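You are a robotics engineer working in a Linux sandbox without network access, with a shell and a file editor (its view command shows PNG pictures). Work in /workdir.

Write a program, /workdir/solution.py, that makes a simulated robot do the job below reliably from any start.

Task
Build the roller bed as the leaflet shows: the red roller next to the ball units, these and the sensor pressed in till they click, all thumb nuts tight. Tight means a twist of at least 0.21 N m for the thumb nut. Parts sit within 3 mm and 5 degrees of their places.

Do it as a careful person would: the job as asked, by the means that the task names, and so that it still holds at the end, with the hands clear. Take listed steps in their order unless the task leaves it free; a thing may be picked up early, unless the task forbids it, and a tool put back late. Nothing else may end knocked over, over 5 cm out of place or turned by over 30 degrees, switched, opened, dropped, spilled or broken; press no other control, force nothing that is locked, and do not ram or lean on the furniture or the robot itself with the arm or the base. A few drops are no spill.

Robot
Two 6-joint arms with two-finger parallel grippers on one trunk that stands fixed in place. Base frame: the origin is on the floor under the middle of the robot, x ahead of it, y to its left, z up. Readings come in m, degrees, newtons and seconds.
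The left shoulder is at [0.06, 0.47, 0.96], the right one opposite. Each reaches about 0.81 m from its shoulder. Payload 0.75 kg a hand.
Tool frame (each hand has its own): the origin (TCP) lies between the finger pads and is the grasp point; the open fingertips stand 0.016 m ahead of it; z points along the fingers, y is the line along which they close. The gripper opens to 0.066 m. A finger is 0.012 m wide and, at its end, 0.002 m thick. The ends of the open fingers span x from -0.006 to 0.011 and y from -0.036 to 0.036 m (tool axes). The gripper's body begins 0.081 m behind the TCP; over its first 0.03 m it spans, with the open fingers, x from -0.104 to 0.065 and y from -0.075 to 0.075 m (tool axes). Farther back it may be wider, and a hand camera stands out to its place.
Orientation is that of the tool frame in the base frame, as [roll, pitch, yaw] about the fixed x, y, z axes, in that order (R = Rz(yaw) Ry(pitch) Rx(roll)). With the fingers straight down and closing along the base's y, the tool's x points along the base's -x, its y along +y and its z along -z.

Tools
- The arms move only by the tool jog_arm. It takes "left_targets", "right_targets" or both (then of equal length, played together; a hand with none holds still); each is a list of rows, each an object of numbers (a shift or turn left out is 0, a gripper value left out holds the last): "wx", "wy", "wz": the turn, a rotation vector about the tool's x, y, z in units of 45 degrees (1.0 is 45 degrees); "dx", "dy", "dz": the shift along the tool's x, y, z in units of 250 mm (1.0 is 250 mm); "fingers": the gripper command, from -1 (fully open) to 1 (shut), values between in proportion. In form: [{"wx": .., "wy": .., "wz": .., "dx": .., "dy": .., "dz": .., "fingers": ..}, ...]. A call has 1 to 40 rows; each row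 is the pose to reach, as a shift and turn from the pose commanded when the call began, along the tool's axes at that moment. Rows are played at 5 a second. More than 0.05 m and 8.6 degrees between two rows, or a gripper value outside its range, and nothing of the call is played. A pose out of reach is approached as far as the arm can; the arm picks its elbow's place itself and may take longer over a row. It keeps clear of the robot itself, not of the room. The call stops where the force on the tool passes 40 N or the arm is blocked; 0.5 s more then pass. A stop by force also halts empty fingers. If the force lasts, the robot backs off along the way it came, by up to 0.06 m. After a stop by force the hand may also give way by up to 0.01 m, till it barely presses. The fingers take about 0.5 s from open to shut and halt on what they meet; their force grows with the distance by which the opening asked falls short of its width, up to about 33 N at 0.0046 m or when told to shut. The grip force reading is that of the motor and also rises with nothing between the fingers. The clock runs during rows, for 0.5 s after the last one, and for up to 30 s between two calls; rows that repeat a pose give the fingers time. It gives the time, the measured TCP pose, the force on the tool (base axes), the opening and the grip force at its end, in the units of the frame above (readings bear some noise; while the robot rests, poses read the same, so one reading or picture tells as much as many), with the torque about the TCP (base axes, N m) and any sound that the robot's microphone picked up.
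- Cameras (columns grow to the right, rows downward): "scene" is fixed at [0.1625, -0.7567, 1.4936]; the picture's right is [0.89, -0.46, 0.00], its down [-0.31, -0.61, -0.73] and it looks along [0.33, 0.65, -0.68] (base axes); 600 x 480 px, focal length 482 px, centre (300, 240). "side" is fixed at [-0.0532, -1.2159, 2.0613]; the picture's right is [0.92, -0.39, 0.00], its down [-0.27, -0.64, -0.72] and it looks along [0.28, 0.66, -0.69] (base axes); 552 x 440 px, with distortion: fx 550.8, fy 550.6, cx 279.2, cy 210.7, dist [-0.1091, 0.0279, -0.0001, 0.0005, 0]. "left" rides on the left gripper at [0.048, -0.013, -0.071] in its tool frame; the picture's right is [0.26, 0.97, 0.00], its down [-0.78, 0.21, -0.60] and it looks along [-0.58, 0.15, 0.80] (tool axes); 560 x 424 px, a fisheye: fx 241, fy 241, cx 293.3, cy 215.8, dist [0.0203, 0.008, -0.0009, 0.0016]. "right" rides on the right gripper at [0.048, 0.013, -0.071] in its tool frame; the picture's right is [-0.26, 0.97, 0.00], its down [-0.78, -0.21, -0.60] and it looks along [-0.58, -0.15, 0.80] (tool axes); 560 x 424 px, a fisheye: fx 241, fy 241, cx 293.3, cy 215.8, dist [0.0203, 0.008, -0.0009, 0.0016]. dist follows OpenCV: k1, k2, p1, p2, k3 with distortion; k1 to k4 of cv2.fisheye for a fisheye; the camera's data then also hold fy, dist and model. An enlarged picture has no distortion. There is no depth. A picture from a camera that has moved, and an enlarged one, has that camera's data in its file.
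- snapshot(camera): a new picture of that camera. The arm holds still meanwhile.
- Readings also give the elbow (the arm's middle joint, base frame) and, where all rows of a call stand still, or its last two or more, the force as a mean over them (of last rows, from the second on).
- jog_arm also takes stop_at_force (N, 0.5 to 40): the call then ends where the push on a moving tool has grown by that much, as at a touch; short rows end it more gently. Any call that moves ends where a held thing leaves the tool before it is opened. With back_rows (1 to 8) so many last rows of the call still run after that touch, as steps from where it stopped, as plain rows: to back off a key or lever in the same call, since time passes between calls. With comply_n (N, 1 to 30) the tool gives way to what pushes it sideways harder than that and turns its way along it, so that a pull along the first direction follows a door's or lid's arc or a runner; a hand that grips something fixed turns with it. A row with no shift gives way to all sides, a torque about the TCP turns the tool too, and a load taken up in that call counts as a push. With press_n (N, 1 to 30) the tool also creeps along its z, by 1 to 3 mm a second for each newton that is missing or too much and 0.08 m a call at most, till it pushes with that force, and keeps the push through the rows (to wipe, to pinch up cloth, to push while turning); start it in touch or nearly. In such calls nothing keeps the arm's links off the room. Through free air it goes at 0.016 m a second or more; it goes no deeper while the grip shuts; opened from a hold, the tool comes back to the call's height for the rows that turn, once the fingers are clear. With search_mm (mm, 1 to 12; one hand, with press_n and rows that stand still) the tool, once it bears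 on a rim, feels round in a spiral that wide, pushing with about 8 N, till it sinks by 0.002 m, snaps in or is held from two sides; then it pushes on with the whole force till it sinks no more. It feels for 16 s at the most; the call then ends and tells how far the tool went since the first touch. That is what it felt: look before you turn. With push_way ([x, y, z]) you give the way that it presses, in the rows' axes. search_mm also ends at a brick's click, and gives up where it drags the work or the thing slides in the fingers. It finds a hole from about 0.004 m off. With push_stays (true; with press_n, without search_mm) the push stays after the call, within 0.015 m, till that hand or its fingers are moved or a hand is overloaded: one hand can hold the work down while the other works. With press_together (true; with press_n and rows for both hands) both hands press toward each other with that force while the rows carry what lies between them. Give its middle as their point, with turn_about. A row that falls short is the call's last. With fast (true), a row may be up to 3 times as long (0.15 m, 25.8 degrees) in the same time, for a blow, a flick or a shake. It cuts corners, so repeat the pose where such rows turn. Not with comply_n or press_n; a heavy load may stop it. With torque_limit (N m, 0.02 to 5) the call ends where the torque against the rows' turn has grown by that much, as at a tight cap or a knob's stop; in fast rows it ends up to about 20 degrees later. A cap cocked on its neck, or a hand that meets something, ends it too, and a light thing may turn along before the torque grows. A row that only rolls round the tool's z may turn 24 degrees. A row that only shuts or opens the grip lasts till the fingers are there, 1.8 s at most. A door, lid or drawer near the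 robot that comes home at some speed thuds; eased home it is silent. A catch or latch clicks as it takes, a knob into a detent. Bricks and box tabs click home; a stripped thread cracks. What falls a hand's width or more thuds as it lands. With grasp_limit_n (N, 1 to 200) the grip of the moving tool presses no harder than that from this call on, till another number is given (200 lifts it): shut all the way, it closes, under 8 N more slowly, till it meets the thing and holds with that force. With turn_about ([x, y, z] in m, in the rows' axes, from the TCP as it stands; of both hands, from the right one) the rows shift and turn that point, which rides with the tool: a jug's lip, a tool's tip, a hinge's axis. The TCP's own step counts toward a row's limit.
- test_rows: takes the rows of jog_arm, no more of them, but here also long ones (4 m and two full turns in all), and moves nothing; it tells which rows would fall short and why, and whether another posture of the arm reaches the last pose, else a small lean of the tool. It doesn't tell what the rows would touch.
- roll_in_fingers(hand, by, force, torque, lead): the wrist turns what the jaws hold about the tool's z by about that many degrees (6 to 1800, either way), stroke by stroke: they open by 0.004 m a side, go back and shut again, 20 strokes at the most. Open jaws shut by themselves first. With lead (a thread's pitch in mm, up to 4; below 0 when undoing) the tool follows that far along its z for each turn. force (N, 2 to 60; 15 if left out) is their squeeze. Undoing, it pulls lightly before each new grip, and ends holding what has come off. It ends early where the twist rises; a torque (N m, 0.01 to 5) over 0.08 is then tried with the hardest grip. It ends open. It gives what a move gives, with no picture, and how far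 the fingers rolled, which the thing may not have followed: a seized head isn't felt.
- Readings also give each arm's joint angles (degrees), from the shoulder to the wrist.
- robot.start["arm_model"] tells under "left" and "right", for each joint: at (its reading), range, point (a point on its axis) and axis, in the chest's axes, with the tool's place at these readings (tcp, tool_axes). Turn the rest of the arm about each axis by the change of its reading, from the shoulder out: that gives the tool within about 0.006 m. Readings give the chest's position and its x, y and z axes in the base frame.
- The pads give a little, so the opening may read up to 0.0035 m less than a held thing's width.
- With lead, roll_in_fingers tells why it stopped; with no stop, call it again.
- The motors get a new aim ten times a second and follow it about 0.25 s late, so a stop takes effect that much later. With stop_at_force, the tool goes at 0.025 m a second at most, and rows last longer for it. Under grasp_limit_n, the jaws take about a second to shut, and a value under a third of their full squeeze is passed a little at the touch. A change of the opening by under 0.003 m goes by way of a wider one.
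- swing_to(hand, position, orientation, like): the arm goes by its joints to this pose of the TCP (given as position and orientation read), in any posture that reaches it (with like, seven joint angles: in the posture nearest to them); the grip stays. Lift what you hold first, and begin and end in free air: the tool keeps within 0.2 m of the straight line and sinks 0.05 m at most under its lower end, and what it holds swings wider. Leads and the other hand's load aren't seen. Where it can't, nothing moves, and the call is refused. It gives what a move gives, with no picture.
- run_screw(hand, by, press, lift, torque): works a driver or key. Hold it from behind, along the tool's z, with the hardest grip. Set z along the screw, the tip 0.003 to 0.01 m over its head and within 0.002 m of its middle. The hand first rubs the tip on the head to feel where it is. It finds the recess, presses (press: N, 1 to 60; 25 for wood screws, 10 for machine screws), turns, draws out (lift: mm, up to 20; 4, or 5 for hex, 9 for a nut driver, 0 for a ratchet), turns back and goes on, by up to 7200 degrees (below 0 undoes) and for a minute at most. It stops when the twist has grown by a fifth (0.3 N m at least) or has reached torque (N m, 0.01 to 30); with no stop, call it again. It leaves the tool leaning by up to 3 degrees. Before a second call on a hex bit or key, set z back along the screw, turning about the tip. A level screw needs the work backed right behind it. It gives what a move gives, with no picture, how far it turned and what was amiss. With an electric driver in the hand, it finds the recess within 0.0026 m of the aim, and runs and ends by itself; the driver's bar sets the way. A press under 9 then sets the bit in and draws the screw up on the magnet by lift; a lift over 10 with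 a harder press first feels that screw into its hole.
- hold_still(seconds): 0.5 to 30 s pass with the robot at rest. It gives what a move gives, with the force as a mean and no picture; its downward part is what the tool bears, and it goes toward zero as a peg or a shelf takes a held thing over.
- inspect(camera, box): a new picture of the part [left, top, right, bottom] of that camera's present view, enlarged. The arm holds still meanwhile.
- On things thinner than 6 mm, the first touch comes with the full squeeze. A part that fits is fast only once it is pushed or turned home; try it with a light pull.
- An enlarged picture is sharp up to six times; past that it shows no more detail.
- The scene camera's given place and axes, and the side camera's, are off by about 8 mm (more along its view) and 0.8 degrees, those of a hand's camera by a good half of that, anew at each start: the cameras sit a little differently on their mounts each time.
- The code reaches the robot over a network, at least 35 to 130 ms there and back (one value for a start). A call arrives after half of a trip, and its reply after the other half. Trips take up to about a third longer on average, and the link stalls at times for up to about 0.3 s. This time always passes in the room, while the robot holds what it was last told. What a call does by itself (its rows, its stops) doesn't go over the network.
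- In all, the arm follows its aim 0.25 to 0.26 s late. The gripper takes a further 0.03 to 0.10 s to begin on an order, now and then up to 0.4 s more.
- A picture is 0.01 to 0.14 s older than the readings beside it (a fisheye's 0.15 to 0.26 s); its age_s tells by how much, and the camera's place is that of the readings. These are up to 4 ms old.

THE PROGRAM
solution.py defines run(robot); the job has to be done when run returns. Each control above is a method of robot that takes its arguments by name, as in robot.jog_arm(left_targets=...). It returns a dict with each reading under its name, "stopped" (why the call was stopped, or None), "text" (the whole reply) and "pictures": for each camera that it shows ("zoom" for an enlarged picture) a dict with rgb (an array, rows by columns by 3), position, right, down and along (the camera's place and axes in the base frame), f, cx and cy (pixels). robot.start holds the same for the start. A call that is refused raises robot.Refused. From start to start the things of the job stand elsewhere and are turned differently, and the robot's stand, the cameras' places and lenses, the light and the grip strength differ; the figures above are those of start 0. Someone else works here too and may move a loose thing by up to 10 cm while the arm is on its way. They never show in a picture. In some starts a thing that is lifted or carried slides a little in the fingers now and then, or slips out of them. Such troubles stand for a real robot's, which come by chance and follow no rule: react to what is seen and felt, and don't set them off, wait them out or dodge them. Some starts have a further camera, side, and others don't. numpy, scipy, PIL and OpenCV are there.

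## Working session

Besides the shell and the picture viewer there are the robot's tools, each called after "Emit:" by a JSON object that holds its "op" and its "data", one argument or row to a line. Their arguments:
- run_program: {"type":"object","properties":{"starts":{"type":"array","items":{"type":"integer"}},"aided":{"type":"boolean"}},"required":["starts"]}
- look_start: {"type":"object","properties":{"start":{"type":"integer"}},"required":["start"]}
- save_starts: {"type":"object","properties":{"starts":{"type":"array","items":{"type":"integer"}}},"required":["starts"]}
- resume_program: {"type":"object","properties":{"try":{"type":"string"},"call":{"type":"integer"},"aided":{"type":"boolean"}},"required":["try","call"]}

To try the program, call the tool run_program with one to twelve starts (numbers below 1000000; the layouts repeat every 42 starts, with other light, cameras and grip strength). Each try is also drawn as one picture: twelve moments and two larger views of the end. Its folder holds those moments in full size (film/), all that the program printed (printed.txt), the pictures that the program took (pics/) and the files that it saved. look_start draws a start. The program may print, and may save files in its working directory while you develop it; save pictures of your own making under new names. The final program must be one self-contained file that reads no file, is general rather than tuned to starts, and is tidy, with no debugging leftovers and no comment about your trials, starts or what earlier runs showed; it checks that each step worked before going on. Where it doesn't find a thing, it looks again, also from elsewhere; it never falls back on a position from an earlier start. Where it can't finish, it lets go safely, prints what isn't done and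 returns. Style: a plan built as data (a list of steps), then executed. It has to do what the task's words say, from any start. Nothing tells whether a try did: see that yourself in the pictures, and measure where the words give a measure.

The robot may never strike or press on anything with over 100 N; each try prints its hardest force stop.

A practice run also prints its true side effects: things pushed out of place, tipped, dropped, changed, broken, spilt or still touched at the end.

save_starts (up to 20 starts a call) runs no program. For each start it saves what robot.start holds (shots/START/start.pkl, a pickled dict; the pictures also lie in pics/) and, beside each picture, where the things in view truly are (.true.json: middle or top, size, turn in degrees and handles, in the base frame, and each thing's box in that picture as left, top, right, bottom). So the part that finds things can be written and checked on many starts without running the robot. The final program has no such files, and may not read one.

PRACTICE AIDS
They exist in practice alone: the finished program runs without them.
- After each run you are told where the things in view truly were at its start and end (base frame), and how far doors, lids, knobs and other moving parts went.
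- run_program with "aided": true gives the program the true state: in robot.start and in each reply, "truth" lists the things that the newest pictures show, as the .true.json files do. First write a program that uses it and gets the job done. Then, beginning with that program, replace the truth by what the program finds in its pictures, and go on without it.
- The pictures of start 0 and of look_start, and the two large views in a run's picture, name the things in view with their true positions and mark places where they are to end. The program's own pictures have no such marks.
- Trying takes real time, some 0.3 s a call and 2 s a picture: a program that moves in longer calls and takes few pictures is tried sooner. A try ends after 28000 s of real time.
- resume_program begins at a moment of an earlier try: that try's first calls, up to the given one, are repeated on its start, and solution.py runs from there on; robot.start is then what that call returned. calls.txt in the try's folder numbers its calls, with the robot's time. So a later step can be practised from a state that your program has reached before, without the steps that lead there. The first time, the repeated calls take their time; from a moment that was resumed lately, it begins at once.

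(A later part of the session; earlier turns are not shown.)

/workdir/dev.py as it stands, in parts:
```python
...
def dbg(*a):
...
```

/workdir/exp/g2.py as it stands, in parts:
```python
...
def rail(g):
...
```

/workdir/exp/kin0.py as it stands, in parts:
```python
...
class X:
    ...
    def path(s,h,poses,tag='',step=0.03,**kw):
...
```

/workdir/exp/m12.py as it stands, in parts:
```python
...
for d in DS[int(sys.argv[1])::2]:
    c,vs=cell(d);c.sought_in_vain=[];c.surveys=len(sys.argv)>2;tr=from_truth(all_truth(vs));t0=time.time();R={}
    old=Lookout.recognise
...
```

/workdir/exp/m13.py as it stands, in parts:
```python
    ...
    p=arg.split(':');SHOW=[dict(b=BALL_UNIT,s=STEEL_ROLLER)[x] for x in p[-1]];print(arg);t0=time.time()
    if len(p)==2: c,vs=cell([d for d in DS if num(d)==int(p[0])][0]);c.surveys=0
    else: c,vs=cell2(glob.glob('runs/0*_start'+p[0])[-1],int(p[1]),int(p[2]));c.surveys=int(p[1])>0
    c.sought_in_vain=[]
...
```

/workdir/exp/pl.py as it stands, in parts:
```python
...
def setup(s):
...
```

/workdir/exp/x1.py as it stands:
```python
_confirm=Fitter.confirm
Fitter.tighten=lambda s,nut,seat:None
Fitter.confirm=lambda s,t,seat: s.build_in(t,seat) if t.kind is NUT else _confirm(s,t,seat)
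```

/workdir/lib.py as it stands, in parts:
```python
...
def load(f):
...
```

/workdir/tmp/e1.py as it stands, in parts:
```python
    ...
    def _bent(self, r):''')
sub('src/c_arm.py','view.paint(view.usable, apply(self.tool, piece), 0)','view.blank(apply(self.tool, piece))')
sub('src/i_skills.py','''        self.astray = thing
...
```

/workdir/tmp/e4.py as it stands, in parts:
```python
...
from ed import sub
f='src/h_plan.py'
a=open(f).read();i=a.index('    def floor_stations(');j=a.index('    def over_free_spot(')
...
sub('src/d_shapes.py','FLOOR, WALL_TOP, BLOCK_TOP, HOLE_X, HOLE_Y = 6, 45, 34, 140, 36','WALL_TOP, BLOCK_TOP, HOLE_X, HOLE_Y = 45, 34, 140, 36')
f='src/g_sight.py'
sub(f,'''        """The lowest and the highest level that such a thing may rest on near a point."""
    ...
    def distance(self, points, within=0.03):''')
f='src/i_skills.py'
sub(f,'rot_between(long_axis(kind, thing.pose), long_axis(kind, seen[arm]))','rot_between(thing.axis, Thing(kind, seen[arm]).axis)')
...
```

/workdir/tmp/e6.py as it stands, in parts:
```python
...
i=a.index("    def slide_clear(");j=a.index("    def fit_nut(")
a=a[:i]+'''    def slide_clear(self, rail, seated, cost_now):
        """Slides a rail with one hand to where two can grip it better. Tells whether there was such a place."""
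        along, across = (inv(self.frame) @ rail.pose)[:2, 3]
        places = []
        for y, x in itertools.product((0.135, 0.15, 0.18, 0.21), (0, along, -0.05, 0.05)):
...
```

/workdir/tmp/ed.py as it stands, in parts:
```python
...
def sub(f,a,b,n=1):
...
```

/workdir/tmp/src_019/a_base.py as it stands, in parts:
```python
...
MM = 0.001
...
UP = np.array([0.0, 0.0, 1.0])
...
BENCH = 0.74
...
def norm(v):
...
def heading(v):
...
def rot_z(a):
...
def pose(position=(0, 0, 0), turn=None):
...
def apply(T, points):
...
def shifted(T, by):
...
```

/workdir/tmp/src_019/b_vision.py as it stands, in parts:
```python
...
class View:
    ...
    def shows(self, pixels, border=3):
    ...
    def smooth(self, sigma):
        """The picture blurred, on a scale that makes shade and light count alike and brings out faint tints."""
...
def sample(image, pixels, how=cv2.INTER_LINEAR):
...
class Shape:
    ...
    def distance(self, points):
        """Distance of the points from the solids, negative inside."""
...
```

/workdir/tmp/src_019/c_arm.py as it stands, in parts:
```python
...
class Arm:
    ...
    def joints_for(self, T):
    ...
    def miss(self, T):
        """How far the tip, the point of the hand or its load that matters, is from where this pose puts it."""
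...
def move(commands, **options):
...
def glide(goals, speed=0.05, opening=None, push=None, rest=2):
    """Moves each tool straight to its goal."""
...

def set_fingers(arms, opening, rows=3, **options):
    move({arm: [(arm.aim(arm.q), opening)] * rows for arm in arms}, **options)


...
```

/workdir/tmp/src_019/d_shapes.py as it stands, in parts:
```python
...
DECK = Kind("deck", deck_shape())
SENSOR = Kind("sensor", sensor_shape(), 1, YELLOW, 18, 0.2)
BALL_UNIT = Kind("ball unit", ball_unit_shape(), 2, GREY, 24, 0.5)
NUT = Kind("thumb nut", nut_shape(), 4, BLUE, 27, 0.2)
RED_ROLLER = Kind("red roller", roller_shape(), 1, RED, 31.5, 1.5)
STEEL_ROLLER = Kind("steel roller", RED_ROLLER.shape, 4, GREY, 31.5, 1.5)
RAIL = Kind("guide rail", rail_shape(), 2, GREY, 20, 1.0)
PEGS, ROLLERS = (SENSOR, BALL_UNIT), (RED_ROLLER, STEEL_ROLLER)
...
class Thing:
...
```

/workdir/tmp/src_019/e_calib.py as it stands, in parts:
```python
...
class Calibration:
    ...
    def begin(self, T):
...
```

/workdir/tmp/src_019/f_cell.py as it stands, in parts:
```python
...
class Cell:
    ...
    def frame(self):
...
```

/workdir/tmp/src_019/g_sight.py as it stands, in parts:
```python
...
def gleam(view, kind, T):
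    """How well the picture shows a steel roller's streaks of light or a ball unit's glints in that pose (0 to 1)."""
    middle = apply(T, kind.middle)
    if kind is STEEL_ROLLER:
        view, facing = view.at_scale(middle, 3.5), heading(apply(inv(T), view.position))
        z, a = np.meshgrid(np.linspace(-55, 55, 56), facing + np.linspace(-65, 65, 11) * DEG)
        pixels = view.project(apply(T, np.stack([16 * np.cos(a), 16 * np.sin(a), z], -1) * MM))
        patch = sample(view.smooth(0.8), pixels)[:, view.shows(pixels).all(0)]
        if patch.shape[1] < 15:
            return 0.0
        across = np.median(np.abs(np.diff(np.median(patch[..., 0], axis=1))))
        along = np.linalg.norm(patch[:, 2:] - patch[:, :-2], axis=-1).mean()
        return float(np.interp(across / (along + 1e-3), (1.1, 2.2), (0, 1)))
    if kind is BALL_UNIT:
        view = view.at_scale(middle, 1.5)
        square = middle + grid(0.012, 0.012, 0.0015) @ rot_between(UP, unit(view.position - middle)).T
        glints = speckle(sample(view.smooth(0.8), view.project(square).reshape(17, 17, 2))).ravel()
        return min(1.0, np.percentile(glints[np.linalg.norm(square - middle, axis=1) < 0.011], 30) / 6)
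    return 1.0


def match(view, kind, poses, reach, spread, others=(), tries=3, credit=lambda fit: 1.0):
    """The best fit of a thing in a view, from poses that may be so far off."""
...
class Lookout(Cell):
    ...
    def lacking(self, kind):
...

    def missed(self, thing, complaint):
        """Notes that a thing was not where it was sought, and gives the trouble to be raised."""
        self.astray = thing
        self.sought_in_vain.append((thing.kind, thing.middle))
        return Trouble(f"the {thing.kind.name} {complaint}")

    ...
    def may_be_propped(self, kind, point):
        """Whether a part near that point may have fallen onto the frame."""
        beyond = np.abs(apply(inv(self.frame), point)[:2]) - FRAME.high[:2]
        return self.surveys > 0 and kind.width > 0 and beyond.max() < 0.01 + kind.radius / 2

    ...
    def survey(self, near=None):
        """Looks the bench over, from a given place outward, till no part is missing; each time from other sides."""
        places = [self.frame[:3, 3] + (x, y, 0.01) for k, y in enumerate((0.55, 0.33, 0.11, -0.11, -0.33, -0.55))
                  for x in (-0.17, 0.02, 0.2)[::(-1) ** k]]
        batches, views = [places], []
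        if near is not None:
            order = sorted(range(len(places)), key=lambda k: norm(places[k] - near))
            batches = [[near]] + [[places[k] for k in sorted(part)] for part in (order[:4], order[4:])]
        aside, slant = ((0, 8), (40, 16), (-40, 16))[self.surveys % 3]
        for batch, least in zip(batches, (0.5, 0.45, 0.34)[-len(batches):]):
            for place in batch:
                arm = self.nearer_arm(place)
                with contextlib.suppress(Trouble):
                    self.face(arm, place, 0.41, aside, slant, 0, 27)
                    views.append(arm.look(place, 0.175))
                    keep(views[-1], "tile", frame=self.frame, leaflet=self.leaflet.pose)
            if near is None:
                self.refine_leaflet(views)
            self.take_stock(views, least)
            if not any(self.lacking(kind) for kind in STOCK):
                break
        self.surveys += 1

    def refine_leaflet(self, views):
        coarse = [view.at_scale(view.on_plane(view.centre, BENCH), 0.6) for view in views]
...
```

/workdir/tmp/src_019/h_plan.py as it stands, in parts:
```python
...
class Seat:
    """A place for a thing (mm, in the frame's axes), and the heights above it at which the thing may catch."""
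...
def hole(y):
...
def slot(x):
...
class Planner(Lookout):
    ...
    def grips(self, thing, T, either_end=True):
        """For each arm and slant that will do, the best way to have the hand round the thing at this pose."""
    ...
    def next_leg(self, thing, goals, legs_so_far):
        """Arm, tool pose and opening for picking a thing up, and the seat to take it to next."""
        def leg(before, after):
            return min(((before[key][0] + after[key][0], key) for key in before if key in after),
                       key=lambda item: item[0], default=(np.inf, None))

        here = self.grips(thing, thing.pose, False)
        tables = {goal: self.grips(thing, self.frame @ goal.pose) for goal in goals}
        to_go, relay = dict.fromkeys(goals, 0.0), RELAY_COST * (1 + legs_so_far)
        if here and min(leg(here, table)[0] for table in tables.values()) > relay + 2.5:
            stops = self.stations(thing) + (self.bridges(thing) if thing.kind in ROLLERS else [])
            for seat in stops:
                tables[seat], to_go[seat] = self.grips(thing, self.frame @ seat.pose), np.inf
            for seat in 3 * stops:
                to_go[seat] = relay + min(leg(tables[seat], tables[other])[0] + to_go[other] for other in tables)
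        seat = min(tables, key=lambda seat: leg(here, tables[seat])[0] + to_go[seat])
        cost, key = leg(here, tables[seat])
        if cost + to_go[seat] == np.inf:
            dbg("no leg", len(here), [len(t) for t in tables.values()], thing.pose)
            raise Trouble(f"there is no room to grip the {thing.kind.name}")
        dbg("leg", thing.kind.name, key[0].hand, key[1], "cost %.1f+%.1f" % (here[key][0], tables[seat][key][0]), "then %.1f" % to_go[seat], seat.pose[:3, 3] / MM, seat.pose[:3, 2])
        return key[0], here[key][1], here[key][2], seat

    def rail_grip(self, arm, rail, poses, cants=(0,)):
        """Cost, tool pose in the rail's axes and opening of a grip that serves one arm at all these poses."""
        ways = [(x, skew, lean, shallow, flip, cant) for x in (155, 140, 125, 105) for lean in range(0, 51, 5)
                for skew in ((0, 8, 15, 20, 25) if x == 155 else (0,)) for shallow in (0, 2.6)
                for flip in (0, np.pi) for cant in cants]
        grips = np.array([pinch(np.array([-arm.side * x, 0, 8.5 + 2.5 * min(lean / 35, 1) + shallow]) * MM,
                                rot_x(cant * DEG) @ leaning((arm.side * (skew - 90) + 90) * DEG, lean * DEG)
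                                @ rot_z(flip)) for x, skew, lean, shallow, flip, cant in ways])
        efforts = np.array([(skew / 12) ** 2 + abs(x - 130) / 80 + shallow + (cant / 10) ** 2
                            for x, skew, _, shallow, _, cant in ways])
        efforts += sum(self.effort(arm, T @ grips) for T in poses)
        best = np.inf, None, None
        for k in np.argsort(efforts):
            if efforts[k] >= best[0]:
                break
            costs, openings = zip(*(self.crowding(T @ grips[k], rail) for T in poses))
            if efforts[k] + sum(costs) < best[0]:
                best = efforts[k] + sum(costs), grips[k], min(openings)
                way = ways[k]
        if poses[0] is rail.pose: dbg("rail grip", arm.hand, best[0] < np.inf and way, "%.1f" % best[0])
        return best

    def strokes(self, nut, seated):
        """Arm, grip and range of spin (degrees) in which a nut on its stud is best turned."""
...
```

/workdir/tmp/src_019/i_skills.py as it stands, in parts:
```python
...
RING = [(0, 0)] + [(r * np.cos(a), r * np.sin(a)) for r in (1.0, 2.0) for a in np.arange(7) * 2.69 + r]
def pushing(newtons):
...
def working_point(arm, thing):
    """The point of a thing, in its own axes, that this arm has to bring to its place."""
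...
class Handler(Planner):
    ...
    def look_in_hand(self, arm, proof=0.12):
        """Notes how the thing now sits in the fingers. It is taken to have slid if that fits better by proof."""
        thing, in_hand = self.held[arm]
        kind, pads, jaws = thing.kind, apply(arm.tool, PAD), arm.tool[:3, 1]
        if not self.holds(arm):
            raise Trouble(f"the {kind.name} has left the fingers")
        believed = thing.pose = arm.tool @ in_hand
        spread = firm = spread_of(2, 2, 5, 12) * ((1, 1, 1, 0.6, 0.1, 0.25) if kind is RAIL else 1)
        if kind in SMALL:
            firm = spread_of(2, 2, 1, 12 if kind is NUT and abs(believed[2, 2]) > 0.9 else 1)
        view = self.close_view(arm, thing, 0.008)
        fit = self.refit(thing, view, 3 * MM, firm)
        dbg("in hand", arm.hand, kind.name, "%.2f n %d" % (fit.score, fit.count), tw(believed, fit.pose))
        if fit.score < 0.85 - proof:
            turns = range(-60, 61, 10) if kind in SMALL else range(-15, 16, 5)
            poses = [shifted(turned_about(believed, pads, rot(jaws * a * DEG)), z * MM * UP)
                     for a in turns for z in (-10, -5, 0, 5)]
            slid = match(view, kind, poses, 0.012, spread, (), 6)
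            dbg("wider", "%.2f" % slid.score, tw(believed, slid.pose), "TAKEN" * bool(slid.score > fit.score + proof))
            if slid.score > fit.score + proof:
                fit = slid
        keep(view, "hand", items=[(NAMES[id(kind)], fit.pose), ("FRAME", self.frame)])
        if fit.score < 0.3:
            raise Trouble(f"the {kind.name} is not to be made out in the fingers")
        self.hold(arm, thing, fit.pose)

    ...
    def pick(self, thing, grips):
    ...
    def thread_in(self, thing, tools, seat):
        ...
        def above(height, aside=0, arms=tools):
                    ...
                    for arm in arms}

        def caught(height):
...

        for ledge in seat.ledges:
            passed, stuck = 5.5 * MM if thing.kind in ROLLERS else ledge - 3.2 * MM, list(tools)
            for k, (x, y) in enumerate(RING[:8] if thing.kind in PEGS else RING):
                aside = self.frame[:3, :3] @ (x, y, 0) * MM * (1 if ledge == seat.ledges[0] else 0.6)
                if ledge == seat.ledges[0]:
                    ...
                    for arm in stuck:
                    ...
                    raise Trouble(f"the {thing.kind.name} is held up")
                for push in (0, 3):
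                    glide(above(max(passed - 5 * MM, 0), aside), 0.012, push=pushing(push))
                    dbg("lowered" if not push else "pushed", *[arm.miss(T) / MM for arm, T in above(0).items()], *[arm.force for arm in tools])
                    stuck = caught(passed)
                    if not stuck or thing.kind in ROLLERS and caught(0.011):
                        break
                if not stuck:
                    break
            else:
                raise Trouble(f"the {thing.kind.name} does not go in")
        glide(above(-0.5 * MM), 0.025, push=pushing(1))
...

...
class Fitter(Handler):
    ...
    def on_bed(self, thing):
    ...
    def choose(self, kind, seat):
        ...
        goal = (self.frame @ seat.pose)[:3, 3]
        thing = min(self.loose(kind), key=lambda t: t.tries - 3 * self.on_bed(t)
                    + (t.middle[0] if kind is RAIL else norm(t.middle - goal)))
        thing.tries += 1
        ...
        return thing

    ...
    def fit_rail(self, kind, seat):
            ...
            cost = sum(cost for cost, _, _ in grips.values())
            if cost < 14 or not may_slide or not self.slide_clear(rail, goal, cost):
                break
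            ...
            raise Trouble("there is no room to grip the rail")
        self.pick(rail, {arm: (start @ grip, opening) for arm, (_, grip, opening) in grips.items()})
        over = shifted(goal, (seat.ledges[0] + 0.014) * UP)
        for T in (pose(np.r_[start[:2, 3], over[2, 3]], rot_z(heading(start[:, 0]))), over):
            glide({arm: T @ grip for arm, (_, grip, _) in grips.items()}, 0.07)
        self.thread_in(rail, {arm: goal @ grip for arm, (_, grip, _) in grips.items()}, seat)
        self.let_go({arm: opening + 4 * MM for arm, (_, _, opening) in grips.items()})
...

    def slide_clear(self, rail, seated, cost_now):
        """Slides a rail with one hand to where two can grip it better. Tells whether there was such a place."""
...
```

```bash
cd /workdir; cat > tmp/e20.py <<'EOF'
import sys;sys.path.insert(0,'tmp')
from ed import sub
g='src/g_sight.py';h='src/h_plan.py';i='src/i_skills.py';c='src/c_arm.py'
sub(g,'''        patch = sample(view.smooth(0.8), pixels)[:, view.shows(pixels).all(0)]
''','''        patch = sample(view.smooth(0.8), pixels)[:, view.shows(pixels).all(0), 0]
''')
sub(g,'''        across = np.median(np.abs(np.diff(np.median(patch[..., 0], axis=1))))
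        along = np.linalg.norm(patch[:, 2:] - patch[:, :-2], axis=-1).mean()
        return float(np.interp(across / (along + 1e-3), (1.1, 2.2), (0, 1)))
''','''        across, along = np.median(np.abs(np.diff(patch, axis=0))), np.abs(np.diff(patch, 2, axis=1)).mean()
        return float(np.interp(across / (along + 1e-3), (1.8, 3.5), (0, 1)))
''')
sub(g,'return self.surveys > 0 and','return self.surveys > 1 and')
sub(g,'''[self.surveys % 3]
''','''[self.surveys % 3]
        self.surveys += 1
''')
sub(g,'''                break
        self.surveys += 1
''','''                break
''')
sub(h,'''        efforts = np.array([(skew / 12) ** 2 + abs(x - 130) / 80 + shallow + (cant / 10) ** 2
                            for x, skew, _, shallow, _, cant in ways])
''','''        efforts = np.array([(skew / 12) ** 2 + abs(x - 130) / 80 + shallow + (cant / 10) ** 2
                            + (not flip) * max(lean - 30, 0) / 4 for x, skew, lean, shallow, flip, cant in ways])
''')
sub(h,'''            for seat in stops:
                tables[seat]''','''            stops = [seat for seat in stops if not self.may_hide_a_part(apply(self.frame, seat.pose[:3, 3]))]
            for seat in stops:
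                tables[seat]''')
sub(g,'''    def missed(self, thing, complaint):''','''    def may_hide_a_part(self, point):
        """Whether a part that is still missing was last known to be near a point."""
        return any(self.lacking(kind) and norm(place - point) < 2 * kind.radius for kind, place in self.sought_in_vain)

    def missed(self, thing, complaint):''')
sub(i,'''            slid = match(view, kind, poses, 0.012, spread, (), 6)
''','''            slid = match(view, kind, poses, 0.012, spread, (), 6,
                         lambda fit: float(Thing(kind, fit.pose).distance([pads])[0] < 4 * MM))
''')
sub(c,'''def set_fingers(''','''def rub(goals, push, phase):
    """Slides each tool to and fro through its goal under a push, so that what it holds drops in where it fits."""
    a = np.linspace(0, np.pi, 36)[1:]
    petals = 2.8 * MM * np.sin(5 * a)[:, None] * np.c_[np.cos(a + phase), np.sin(a + phase), 0 * a]
    glide(goals, 0.012, push=push, rest=1)
    move({arm: arm.along([arm.joints_for(shifted(T, by)) for by in petals], push=push) for arm, T in goals.items()})


def set_fingers(''')
sub(i,'''            passed, stuck = 5.5 * MM if thing.kind in ROLLERS else ledge - 3.2 * MM, list(tools)
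            for k, (x, y) in enumerate(RING[:8] if thing.kind in PEGS else RING):
                aside''','''            passed = 5.5 * MM if thing.kind in ROLLERS else ledge - 3.2 * MM
            for k, (x, y) in enumerate(RING[:8] if thing.kind in PEGS else RING):
                stuck = caught(passed)
                if not stuck:
                    break
                aside''')
sub(i,'''                for push in (0, 3):
''','''                if k and thing.kind not in ROLLERS:
                    rub(above(ledge - 1.5 * MM, aside, stuck), pushing(3), k)
                    dbg("rubbed", *[arm.miss(T) / MM for arm, T in above(0).items()], *[arm.force for arm in tools])
                for push in (0, 3):
''')
sub(i,'''                    stuck = caught(passed)
                    if not stuck or thing.kind in ROLLERS and caught(0.011):
                        break
                if not stuck:
                    break
            else:
                raise''','''                    if not caught(passed) or thing.kind in ROLLERS and caught(0.011):
                        break
            if caught(passed):
                raise''')
sub(i,'''key=lambda t: t.tries - 3 * self.on_bed(t)
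''','''key=lambda t: t.tries - (99 if kind is RAIL else 3) * self.on_bed(t)
''')
sub(i,'''            if cost < 14 or not may_slide or not self.slide_clear(rail, goal, cost):''','''            if cost < 14 or not may_slide or self.on_bed(rail) or not self.slide_clear(rail, goal, cost):''')
sub(i,'''        self.pick(rail, {arm: (start @ grip, opening) for arm, (_, grip, opening) in grips.items()})
        over = shifted(goal, (seat.ledges[0] + 0.014) * UP)
        for T in (pose(np.r_[start[:2, 3], over[2, 3]], rot_z(heading(start[:, 0]))), over):
            glide({arm: T @ grip for arm, (_, grip, _) in grips.items()}, 0.07)
''','''        holes = [working_point(arm, rail) for arm in self.arms]
        on_studs = np.abs(apply(start, holes) - apply(goal, holes))[:, :2].max() < 4 * MM
        take = self.grasp if on_studs else self.pick
        take(rail, {arm: (start @ grip, opening) for arm, (_, grip, opening) in grips.items()})
        if not on_studs:
            over = shifted(goal, (seat.ledges[0] + 0.014) * UP)
            for T in (pose(np.r_[start[:2, 3], max(over[2, 3], rail.pose[2, 3])], rot_z(heading(start[:, 0]))), over):
                glide({arm: T @ grip for arm, (_, grip, _) in grips.items()}, 0.07)
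''')
EOF
python3 tmp/e20.py; sed -i 's/c.surveys=len(sys.argv)>2/c.surveys=1+(len(sys.argv)>2)/' exp/m12.py; sed -i 's/c.surveys=0/c.surveys=1/; s/c.surveys=int(p\[1\])>0/c.surveys=1+(int(p[1])>0)/' exp/m13.py
./build.sh exp/x0.py exp/x1.py; (./py mock.py 10 1 6 & ./py mock.py 14 3 2; wait) 2>&1 | tail -20; grep -h "rail grip\|slide" tmp/mock_start{10,14,1,6,3,2}/log.txt; for s in 220 224 211 216; do ./lg 019 $s | grep "rail grip"; done
```

```text
The roller bed is built.
10 ok time 819 calls 329 pics 155
The roller bed is built.
1 ok time 777 calls 305 pics 141
The roller bed is built.
6 ok time 761 calls 305 pics 143
The roller bed is built.
14 ok time 854 calls 339 pics 156
The roller bed is built.
3 ok time 730 calls 299 pics 140
The roller bed is built.
2 ok time 735 calls 291 pics 137
[315 535 28] rail grip left (155, 25, 50, 0, 0, 0) 17.3
[315 535 28] rail grip right (155, 8, 35, 0, 3.141592653589793, 0) 3.9
[349 595 30] rail grip left (155, 0, 10, 0, 0, 0) 1.9
[349 595 30] rail grip right (125, 0, 0, 0, 0, 0) 1.5
[280 469 18] rail grip left (155, 8, 45, 0, 3.141592653589793, 0) 5.5
[280 469 19] rail grip right False inf
[280 469 20] rail grip left (125, 0, 5, 0, 0, 0) 1.7
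[280 469 20] rail grip right (125, 0, 5, 0, 0, 0) 1.7
[280 469 20] slide [  59.99 -192.18] [  50. -150.]
[291 487 20] rail grip left (155, 8, 40, 0, 3.141592653589793, 0) 5.5
[291 487 21] rail grip right (155, 20, 40, 0, 3.141592653589793, 0) 7.7
[325 546 23] rail grip left (155, 20, 45, 2.6, 3.141592653589793, 0) 11.7
[325 546 23] rail grip right (155, 0, 20, 0, 0, 0) 3.0
[325 546 38] rail grip left (155, 15, 40, 0, 3.141592653589793, 12) 10.1
[325 546 39] rail grip right (155, 0, 20, 0, 0, 0) 3.2
[325 546 39] slide [  -5.98 -111.87] [  -5.98 -135.  ]
[338 575 40] rail grip left (155, 0, 0, 0, 0, 0) 1.8
[338 575 40] rail grip right (125, 0, 5, 0, 0, 0) 1.4
[279 478 60] rail grip left (155, 15, 45, 0, 3.141592653589793, 0) 6.8
[279 478 60] rail grip right (155, 8, 45, 0, 3.141592653589793, 0) 5.4
[314 544 61] rail grip left (155, 0, 0, 0, 0, 0) 1.8
[314 544 64] rail grip right (155, 25, 30, 0, 0, 0) 10.0
[260 427 87] rail grip left (155, 15, 30, 0, 0, 0) 6.0
[260 427 87] rail grip right (155, 15, 45, 0, 3.141592653589793, 0) 6.1
[294 483 88] rail grip left (155, 0, 0, 0, 0, 0) 1.9
[294 483 88] rail grip right (125, 0, 5, 0, 0, 0) 1.5
[238 378 70] rail grip left (105, 0, 0, 0, 0, 0) 2.4
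[238 378 70] rail grip right (155, 0, 20, 0, 0, 0) 33.4
[238 378 74] rail grip left (125, 0, 0, 0, 0, 0) 2.5
[238 378 74] rail grip right (105, 0, 5, 0, 0, 0) 2.1
[238 378 74] slide [ -14.83 -215.18] [ -50. -210.]
[251 408 74] rail grip left (105, 0, 0, 0, 0, 0) 2.3
[251 408 74] rail grip right (140, 0, 20, 0, 0, 0) 3.5
[286 462 76] rail grip left (155, 0, 25, 0, 3.141592653589793, 0) 3.5
[286 462 76] rail grip right (125, 0, 5, 0, 0, 0) 1.3
[260 447 122] rail grip left (155, 0, 40, 0, 3.141592653589793, 0) 4.5
[260 447 122] rail grip right (125, 0, 0, 0, 0, 0) 2.0
[294 498 123] rail grip left (155, 15, 15, 0, 0, 0) 5.1
[294 498 123] rail grip right (125, 0, 0, 0, 0, 0) 2.0
[440 942 263] rail grip left (155, 25, 50, 0, 0, 0) 12.2
[440 942 263] rail grip right (155, 8, 35, 0, 3.141592653589793, 0) 3.8
[506 1115 377] rail grip left (155, 25, 50, 0, 0, 0) 9.1
[506 1115 377] rail grip right (155, 8, 30, 0, 3.141592653589793, 0) 2.9
[560 1225 409] rail grip left (155, 25, 50, 0, 3.141592653589793, 0) 9.8
[560 1225 409] rail grip right (155, 8, 30, 0, 3.141592653589793, 0) 4.1
[746 1622 595] rail grip left (155, 25, 50, 0, 3.141592653589793, 0) 10.1
[746 1622 595] rail grip right (155, 8, 35, 0, 0, 0) 3.4
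[839 1858 765] rail grip left (155, 25, 50, 0, 0, 0) 11.1
[839 1858 765] rail grip right (155, 8, 30, 0, 3.141592653589793, 0) 3.7
[1016 2249 981] rail grip left (155, 25, 50, 0, 3.141592653589793, 0) 10.4
[1016 2249 981] rail grip right (155, 8, 40, 0, 3.141592653589793, 0) 3.6
[1186 2623 1170] rail grip left (155, 25, 50, 0, 3.141592653589793, 0) 10.2
[1186 2623 1171] rail grip right False inf
[1189 2626 1172] rail grip left (155, 25, 50, 0, 3.141592653589793, 0) 10.2
[1189 2626 1172] rail grip right False inf
[1192 2630 1173] rail grip left (155, 25, 50, 0, 3.141592653589793, 0) 10.1
[1192 2630 1174] rail grip right False inf
[1195 2633 1175] rail grip left (155, 25, 50, 0, 3.141592653589793, 0) 10.2
[1195 2633 1175] rail grip right False inf
[457 858 163] rail grip left (155, 8, 45, 0, 3.141592653589793, 0) 5.4
[457 858 164] rail grip right False inf
[457 858 167] rail grip left (125, 0, 0, 0, 0, 0) 1.5
[457 858 167] rail grip right (125, 0, 0, 0, 0, 0) 1.6
[469 888 167] rail grip left (155, 8, 45, 0, 3.141592653589793, 0) 5.3
[469 888 168] rail grip right (155, 15, 45, 0, 3.141592653589793, 0) 7.2
[512 965 173] rail grip left (155, 15, 45, 2.6, 3.141592653589793, 0) 39.4
[512 965 175] rail grip right (155, 0, 15, 0, 0, 0) 3.8
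[512 965 199] rail grip left (155, 15, 40, 0, 3.141592653589793, 12) 10.9
[512 965 203] rail grip right (155, 0, 15, 0, 0, 0) 3.9
[526 1027 204] rail grip left (155, 0, 0, 0, 0, 0) 1.8
[526 1027 205] rail grip right (125, 0, 5, 0, 0, 0) 1.4
[642 1750 1368] rail grip left (155, 15, 45, 0, 3.141592653589793, 0) 6.7
[642 1750 1368] rail grip right (155, 8, 45, 0, 3.141592653589793, 0) 5.5
[693 1845 1372] rail grip left (155, 0, 0, 0, 0, 0) 1.8
[693 1845 1375] rail grip right (105, 0, 0, 2.6, 0, 0) 5.0
[364 662 116] rail grip left (155, 15, 30, 0, 0, 0) 5.9
[364 662 116] rail grip right (155, 15, 45, 0, 3.141592653589793, 0) 6.2
[412 742 120] rail grip left (155, 0, 5, 0, 0, 0) 1.9
[412 742 120] rail grip right (125, 0, 5, 0, 0, 0) 1.4
```

```bash
cd /workdir; cat exp/pl.py | head -40; cat py; for i in $(seq 0 19); do python3 -c "
import pickle,os,numpy as np
f='exp/worlds/$i.pkl'
if os.path.exists(f):
    F=pickle.load(open(f,'rb'))['frame'];print($i,F[:2,3].round(3),round(np.degrees(np.arctan2(F[1,0],F[0,0]))))
"; done
```

```text
import sys,mock,numpy as np,pickle
np.set_printoptions(precision=1,suppress=True,linewidth=220)
def setup(s):
    ns=mock.space(s);r=mock.make(ns,s);f=ns['Fitter'](ns['Spy'](r));f.calibration.begin(ns['MOCK_FRAME']);f.things=[ns['Thing'](ns['BACKDROP'],ns['pose'](f.frame[:3,3])),ns['Thing'](ns['DECK'],np.eye(4))];f.survey();globals().update(ns);return f
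def who(f,T,thing,gap=3.5):
    p,b=hand_points(round(thing.kind.width*1000+2*gap));out=[]
    for TT in (T,backed(T,0.02)):
        P=apply(TT,p)
        for t in f.standing([thing]):
            d=t.distance(P)-b;out.append((round(d.min()*1000,1),t.kind.name,tuple(int(v) for v in p[d.argmin()]*1000)))
        d=P[:,2]-BENCH-b;out.append((round(d.min()*1000,1),'bench',tuple(int(v) for v in p[d.argmin()]*1000)))
    return min(out)
#!/bin/sh
PYTHONPATH=/workdir:$PYTHONPATH exec python3 "$@"
1 [ 0.576 -0.028] -90
2 [ 0.47  -0.128] -90
3 [0.477 0.066] -90
4 [0.524 0.018] -90
6 [0.575 0.022] -90
7 [ 0.426 -0.031] -90
8 [ 0.476 -0.031] -90
9 [ 0.47  -0.077] -90
10 [ 0.574 -0.086] -91
12 [0.48  0.022] -90
13 [ 0.467 -0.032] -90
14 [0.578 0.024] -89
17 [ 0.526 -0.079] -90
19 [ 0.472 -0.08 ] -90
```

```bash
cd /workdir; cat > exp/ext.py <<'EOF'
exec(open('exp/pl.py').read())
f=setup(10);f.things=[t for t in f.things if t.kind is DECK]
import itertools
L=[]
f.rail_grip.__func__.__globals__['dbg']=lambda *a:L.append(a)
for x,y in [(0.576,-0.13),(0.576,-0.08),(0.576,0.07),(0.526,-0.13),(0.526,0.07),(0.426,-0.13),(0.426,0.07),(0.626,-0.03)]:
    f.calibration.begin(pose((x,y,BENCH),rot_z(-np.pi/2)));print(x,y)
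    for side in (1,-1):
        rail=Thing(RAIL,f.frame@pose((0,side*0.072,0.045)))
        for arm in f.arms: f.rail_grip(arm,rail,[rail.pose]);print('   ',side,*L[-1])
    for kind,seat in ((SENSOR,hole(0)),(BALL_UNIT,hole(36)),(RED_ROLLER,slot(84)),(STEEL_ROLLER,slot(-20)),(STEEL_ROLLER,slot(-72)),(STEEL_ROLLER,slot(-124)),(NUT,Seat((-150,72,65))),(NUT,Seat((150,72,65)))):
        t=f.grips(Thing(kind,f.frame@seat.pose),f.frame@seat.pose);k=min(t,key=lambda k:t[k][0],default=None)
        print('     ',kind.name,seat.pose[:2,3]*1000,k and (k[0].hand,k[1],round(t[k][0],1)),end=';')
    print()
    for e in (-1,1):
        try: f.strokes(Thing(NUT,f.frame@Seat((e*150,72,59)).pose),f.frame@Seat((e*150,72,59)).pose);print('   ',*L[-1])
        except Trouble as t: print('   ',t)
EOF
./py exp/ext.py
```

```text
0.576 -0.13
    1 rail grip left False inf
    1 rail grip right (155, 8, 30, 0, 3.141592653589793, 0) 2.0
    -1 rail grip left (140, 0, 30, 0, 0, 0) 1.1
    -1 rail grip right (125, 0, 0, 0, 0, 0) 0.6
      sensor [140.   0.] ('right', 15, np.float64(0.8));      ball unit [140.  36.] ('right', 15, np.float64(0.9));      red roller [84.  0.] ('right', -80, np.float64(0.9));      steel roller [-20.   0.] ('right', 105, np.float64(0.3));      steel roller [-72.   0.] ('right', 120, np.float64(0.7));      steel roller [-124.    0.] ('right', -55, np.float64(1.8));      thumb nut [-150.   72.] ('left', 50, np.float64(2.2));      thumb nut [150.  72.] ('right', 15, np.float64(0.1));
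    strokes left 11.1 slant 50 (315.0, 337.5)
    strokes right 2.3 slant 25 (322.5, 435.0)
0.576 -0.08
    1 rail grip left (155, 25, 50, 0, 3.141592653589793, 0) 7.1
    1 rail grip right (155, 8, 35, 0, 3.141592653589793, 0) 2.4
    -1 rail grip left (125, 0, 20, 0, 0, 0) 0.7
    -1 rail grip right (125, 0, 0, 0, 0, 0) 0.6
      sensor [140.   0.] ('right', 15, np.float64(0.8));      ball unit [140.  36.] ('right', 15, np.float64(0.9));      red roller [84.  0.] ('right', 100, np.float64(1.0));      steel roller [-20.   0.] ('right', 120, np.float64(0.7));      steel roller [-72.   0.] ('right', 125, np.float64(1.7));      steel roller [-124.    0.] ('left', 115, np.float64(1.0));      thumb nut [-150.   72.] ('left', 40, np.float64(0.9));      thumb nut [150.  72.] ('right', 20, np.float64(0.2));
    strokes left 9.5 slant 40 (315.0, 337.5)
    strokes right 3.0 slant 35 (322.5, 435.0)
0.576 0.07
    1 rail grip left (155, 8, 40, 0, 3.141592653589793, 0) 2.5
    1 rail grip right (155, 20, 50, 0, 3.141592653589793, 0) 5.9
    -1 rail grip left (125, 0, 0, 0, 0, 0) 0.6
    -1 rail grip right (125, 0, 15, 0, 0, 0) 0.7
      sensor [140.   0.] ('right', 25, np.float64(0.9));      ball unit [140.  36.] ('right', 30, np.float64(1.3));      red roller [84.  0.] ('left', -55, np.float64(2.7));      steel roller [-20.   0.] ('left', 110, np.float64(0.4));      steel roller [-72.   0.] ('left', -80, np.float64(0.3));      steel roller [-124.    0.] ('left', 95, np.float64(0.1));      thumb nut [-150.   72.] ('left', 20, np.float64(0.2));      thumb nut [150.  72.] ('right', 40, np.float64(0.9));
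    strokes left 3.3 slant 25 (300.0, 367.5)
    strokes right 5.1 slant 45 (0.0, 67.5)
0.526 -0.13
    1 rail grip left (155, 15, 50, 0, 3.141592653589793, 0) 4.1
    1 rail grip right (125, 0, 5, 0, 0, 0) 0.7
    -1 rail grip left (125, 0, 20, 0, 0, 0) 0.7
    -1 rail grip right (125, 0, 0, 0, 0, 0) 0.6
      sensor [140.   0.] ('right', 10, np.float64(0.8));      ball unit [140.  36.] ('right', 10, np.float64(0.9));      red roller [84.  0.] ('right', -95, np.float64(0.8));      steel roller [-20.   0.] ('right', -80, np.float64(0.2));      steel roller [-72.   0.] ('right', -75, np.float64(0.4));      steel roller [-124.    0.] ('right', -70, np.float64(0.8));      thumb nut [-150.   72.] ('left', 35, np.float64(0.8));      thumb nut [150.  72.] ('right', 5, np.float64(0.1));
    strokes left 4.9 slant 45 (285.0, 352.5)
    strokes right 1.3 slant 0 (277.5, 480.0)
0.526 0.07
    1 rail grip left (125, 0, 20, 0, 0, 0) 0.8
    1 rail grip right (155, 8, 40, 0, 3.141592653589793, 0) 2.3
    -1 rail grip left (125, 0, 0, 0, 0, 0) 0.6
    -1 rail grip right (125, 0, 5, 0, 0, 0) 0.6
      sensor [140.   0.] ('right', 15, np.float64(0.8));      ball unit [140.  36.] ('right', 20, np.float64(0.9));      red roller [84.  0.] ('left', 110, np.float64(1.4));      steel roller [-20.   0.] ('left', 95, np.float64(0.3));      steel roller [-72.   0.] ('left', -90, np.float64(0.1));      steel roller [-124.    0.] ('left', 90, np.float64(0.1));      thumb nut [-150.   72.] ('left', 10, np.float64(0.1));      thumb nut [150.  72.] ('right', 30, np.float64(0.4));
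    strokes left 2.1 slant 15 (277.5, 390.0)
    strokes right 3.6 slant 35 (0.0, 67.5)
0.426 -0.13
    1 rail grip left (125, 0, 30, 0, 0, 0) 1.0
    1 rail grip right (125, 0, 0, 0, 0, 0) 0.6
    -1 rail grip left (125, 0, 0, 0, 0, 0) 0.5
    -1 rail grip right (125, 0, 0, 0, 0, 0) 0.6
      sensor [140.   0.] ('right', -15, np.float64(0.8));      ball unit [140.  36.] ('right', 5, np.float64(0.9));      red roller [84.  0.] ('right', -95, np.float64(0.8));      steel roller [-20.   0.] ('right', 90, np.float64(0.2));      steel roller [-72.   0.] ('right', 90, np.float64(0.2));      steel roller [-124.    0.] ('right', -80, np.float64(0.3));      thumb nut [-150.   72.] ('left', 20, np.float64(0.2));      thumb nut [150.  72.] ('right', 0, np.float64(0.1));
    strokes left 2.7 slant 30 (255.0, 367.5)
    strokes right 1.3 slant 0 (285.0, 487.5)
0.426 0.07
    1 rail grip left (125, 0, 0, 0, 0, 0) 0.6
    1 rail grip right (125, 0, 15, 0, 0, 0) 0.7
    -1 rail grip left (125, 0, 0, 0, 0, 0) 0.5
    -1 rail grip right (125, 0, 0, 0, 0, 0) 0.6
      sensor [140.   0.] ('right', 10, np.float64(0.8));      ball unit [140.  36.] ('right', 15, np.float64(1.0));      red roller [84.  0.] ('left', 100, np.float64(0.9));      steel roller [-20.   0.] ('left', 90, np.float64(0.2));      steel roller [-72.   0.] ('left', 90, np.float64(0.2));      steel roller [-124.    0.] ('left', 90, np.float64(0.1));      thumb nut [-150.   72.] ('left', 0, np.float64(0.0));      thumb nut [150.  72.] ('right', 10, np.float64(0.1));
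    strokes left 1.3 slant 0 (232.5, 435.0)
    strokes right 1.8 slant 15 (322.5, 480.0)
0.626 -0.03
    1 rail grip left False inf
    1 rail grip right (155, 25, 50, 0, 3.141592653589793, 0) 38.0
    -1 rail grip left (125, 0, 25, 0, 0, 0) 0.9
    -1 rail grip right (125, 0, 10, 0, 0, 0) 0.7
      sensor [140.   0.] ('right', 20, np.float64(0.9));      ball unit [140.  36.] ('right', 30, np.float64(1.1));      red roller [84.  0.] ('right', -55, np.float64(1.8));      steel roller [-20.   0.] ('right', -55, np.float64(34.5));      steel roller [-72.   0.] ('left', 50, np.float64(2.6));      steel roller [-124.    0.] ('left', 120, np.float64(1.3));      thumb nut [-150.   72.] ('left', 45, np.float64(1.5));      thumb nut [150.  72.] ('right', 35, np.float64(0.8));
    strokes left 10.3 slant 45 (322.5, 345.0)
    strokes right 4.9 slant 45 (352.5, 420.0)
```

```bash
cd /workdir; python3 - <<'EOF'
import json,glob,pickle,numpy as np
for s in range(20):
    th={}
    for f in glob.glob(f'shots/{s}/pics/*.true.json'):
        for t in json.load(open(f))['things']: th[t['name']]=t
    st=pickle.load(open(f'shots/{s}/start.pkl','rb'))
    print(s,[ (n,np.round(t['centre'][:2],3).tolist()) for n,t in th.items() if 'frame' in n or 'bed' in n or 'bench' in n], st['chest position'], np.round(st['arm_model']['left']['point'][1],3))
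print(th.keys())
EOF
```

```text
0 [] [-0.0001, 0.0, 0.9599] [0.06 0.47 0.  ]
1 [] [-0.0, -0.0001, 0.96] [0.06 0.47 0.  ]
2 [] [0.0001, 0.0002, 0.96] [0.06 0.47 0.  ]
3 [] [0.0001, -0.0001, 0.96] [0.06 0.47 0.  ]
4 [] [-0.0001, -0.0, 0.9601] [0.06 0.47 0.  ]
5 [] [0.0001, -0.0001, 0.9601] [0.06 0.47 0.  ]
6 [] [-0.0002, 0.0001, 0.9602] [0.06 0.47 0.  ]
7 [] [0.0001, 0.0001, 0.96] [0.06 0.47 0.  ]
8 [] [-0.0001, 0.0001, 0.9601] [0.06 0.47 0.  ]
9 [] [0.0, -0.0, 0.96] [0.06 0.47 0.  ]
10 [] [0.0, -0.0001, 0.96] [0.06 0.47 0.  ]
11 [] [-0.0, -0.0001, 0.9599] [0.06 0.47 0.  ]
12 [] [0.0001, 0.0001, 0.96] [0.06 0.47 0.  ]
13 [] [0.0, 0.0001, 0.96] [0.06 0.47 0.  ]
14 [] [0.0, -0.0, 0.96] [0.06 0.47 0.  ]
15 [] [-0.0001, 0.0001, 0.96] [0.06 0.47 0.  ]
16 [] [0.0002, -0.0001, 0.96] [0.06 0.47 0.  ]
17 [] [-0.0001, 0.0, 0.9601] [0.06 0.47 0.  ]
18 [] [-0.0, -0.0001, 0.9601] [0.06 0.47 0.  ]
19 [] [-0.0, -0.0, 0.9601] [0.06 0.47 0.  ]
dict_keys(['steel roller', 'brake roller', 'guide rail', 'ball unit', 'pallet sensor', 'thumb nut', 'roller rest', 'nut board'])
```

```bash
cd /workdir; for d in runs/0*_start*; do s=${d##*start}; l=$(grep -m1 "calibrated" $d/log.txt 2>/dev/null | sed -E 's/.*\] \[ *([0-9.]+) +(-?[0-9.]+) +[0-9.]+ *\] .*/\1 \2/'); [ -n "$l" ] && echo "$((s%42)) $s $l"; done | sort -n | awk '{printf "%s(%s): %.0f %.0f; ", $1,$2,$3,$4}'; echo; ./py - <<'EOF'
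import lib,cv2,numpy as np
ims=[cv2.imread(f'shots/{s}/pics/000_scene.png') for s in (0,5,11,15,16,18,10,2,6)]
import glob
print([i is None for i in ims], glob.glob('shots/0/pics/*'))
if ims[0] is not None: cv2.imwrite('tmp/m.png',cv2.resize(np.vstack([np.hstack(ims[k:k+3]) for k in (0,3,6)]),None,fx=.7,fy=.7,interpolation=cv2.INTER_AREA))
EOF
```

```text
0(0): 572 -30; 0(210): 572 -30; 1(169): 576 -27; 1(211): 576 -28; 1(85): 576 -28; 2(170): 471 -128; 2(212): 471 -128; 2(86): 470 -128; 3(171): 476 66; 3(87): 477 66; 4(214): 524 18; 4(88): 524 18; 6(216): 575 23; 6(90): 575 22; 7(175): 426 -31; 7(217): 426 -30; 7(91): 426 -31; 8(8): 476 -31; 8(92): 476 -31; 9(177): 471 -77; 9(219): 470 -78; 9(93): 470 -77; 10(136): 574 -86; 10(178): 572 -86; 10(220): 573 -86; 11(11): 530 19; 12(138): 480 22; 12(180): 480 22; 12(222): 480 22; 13(139): 467 -32; 14(140): 578 24; 14(182): 578 24; 14(224): 578 24; 17(143): 526 -79; 19(145): 472 -80; 
[False, False, False, False, False, False, False, False, False] ['shots/0/pics/000_scene.png', 'shots/0/pics/000_left.json', 'shots/0/pics/000_left.png', 'shots/0/pics/000_side.true.json', 'shots/0/pics/000_scene.json', 'shots/0/pics/000_scene.true.json', 'shots/0/pics/000_right.true.json', 'shots/0/pics/000_right.png', 'shots/0/pics/000_left.true.json', 'shots/0/pics/000_side.json', 'shots/0/pics/000_right.json', 'shots/0/pics/000_side.png']
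```

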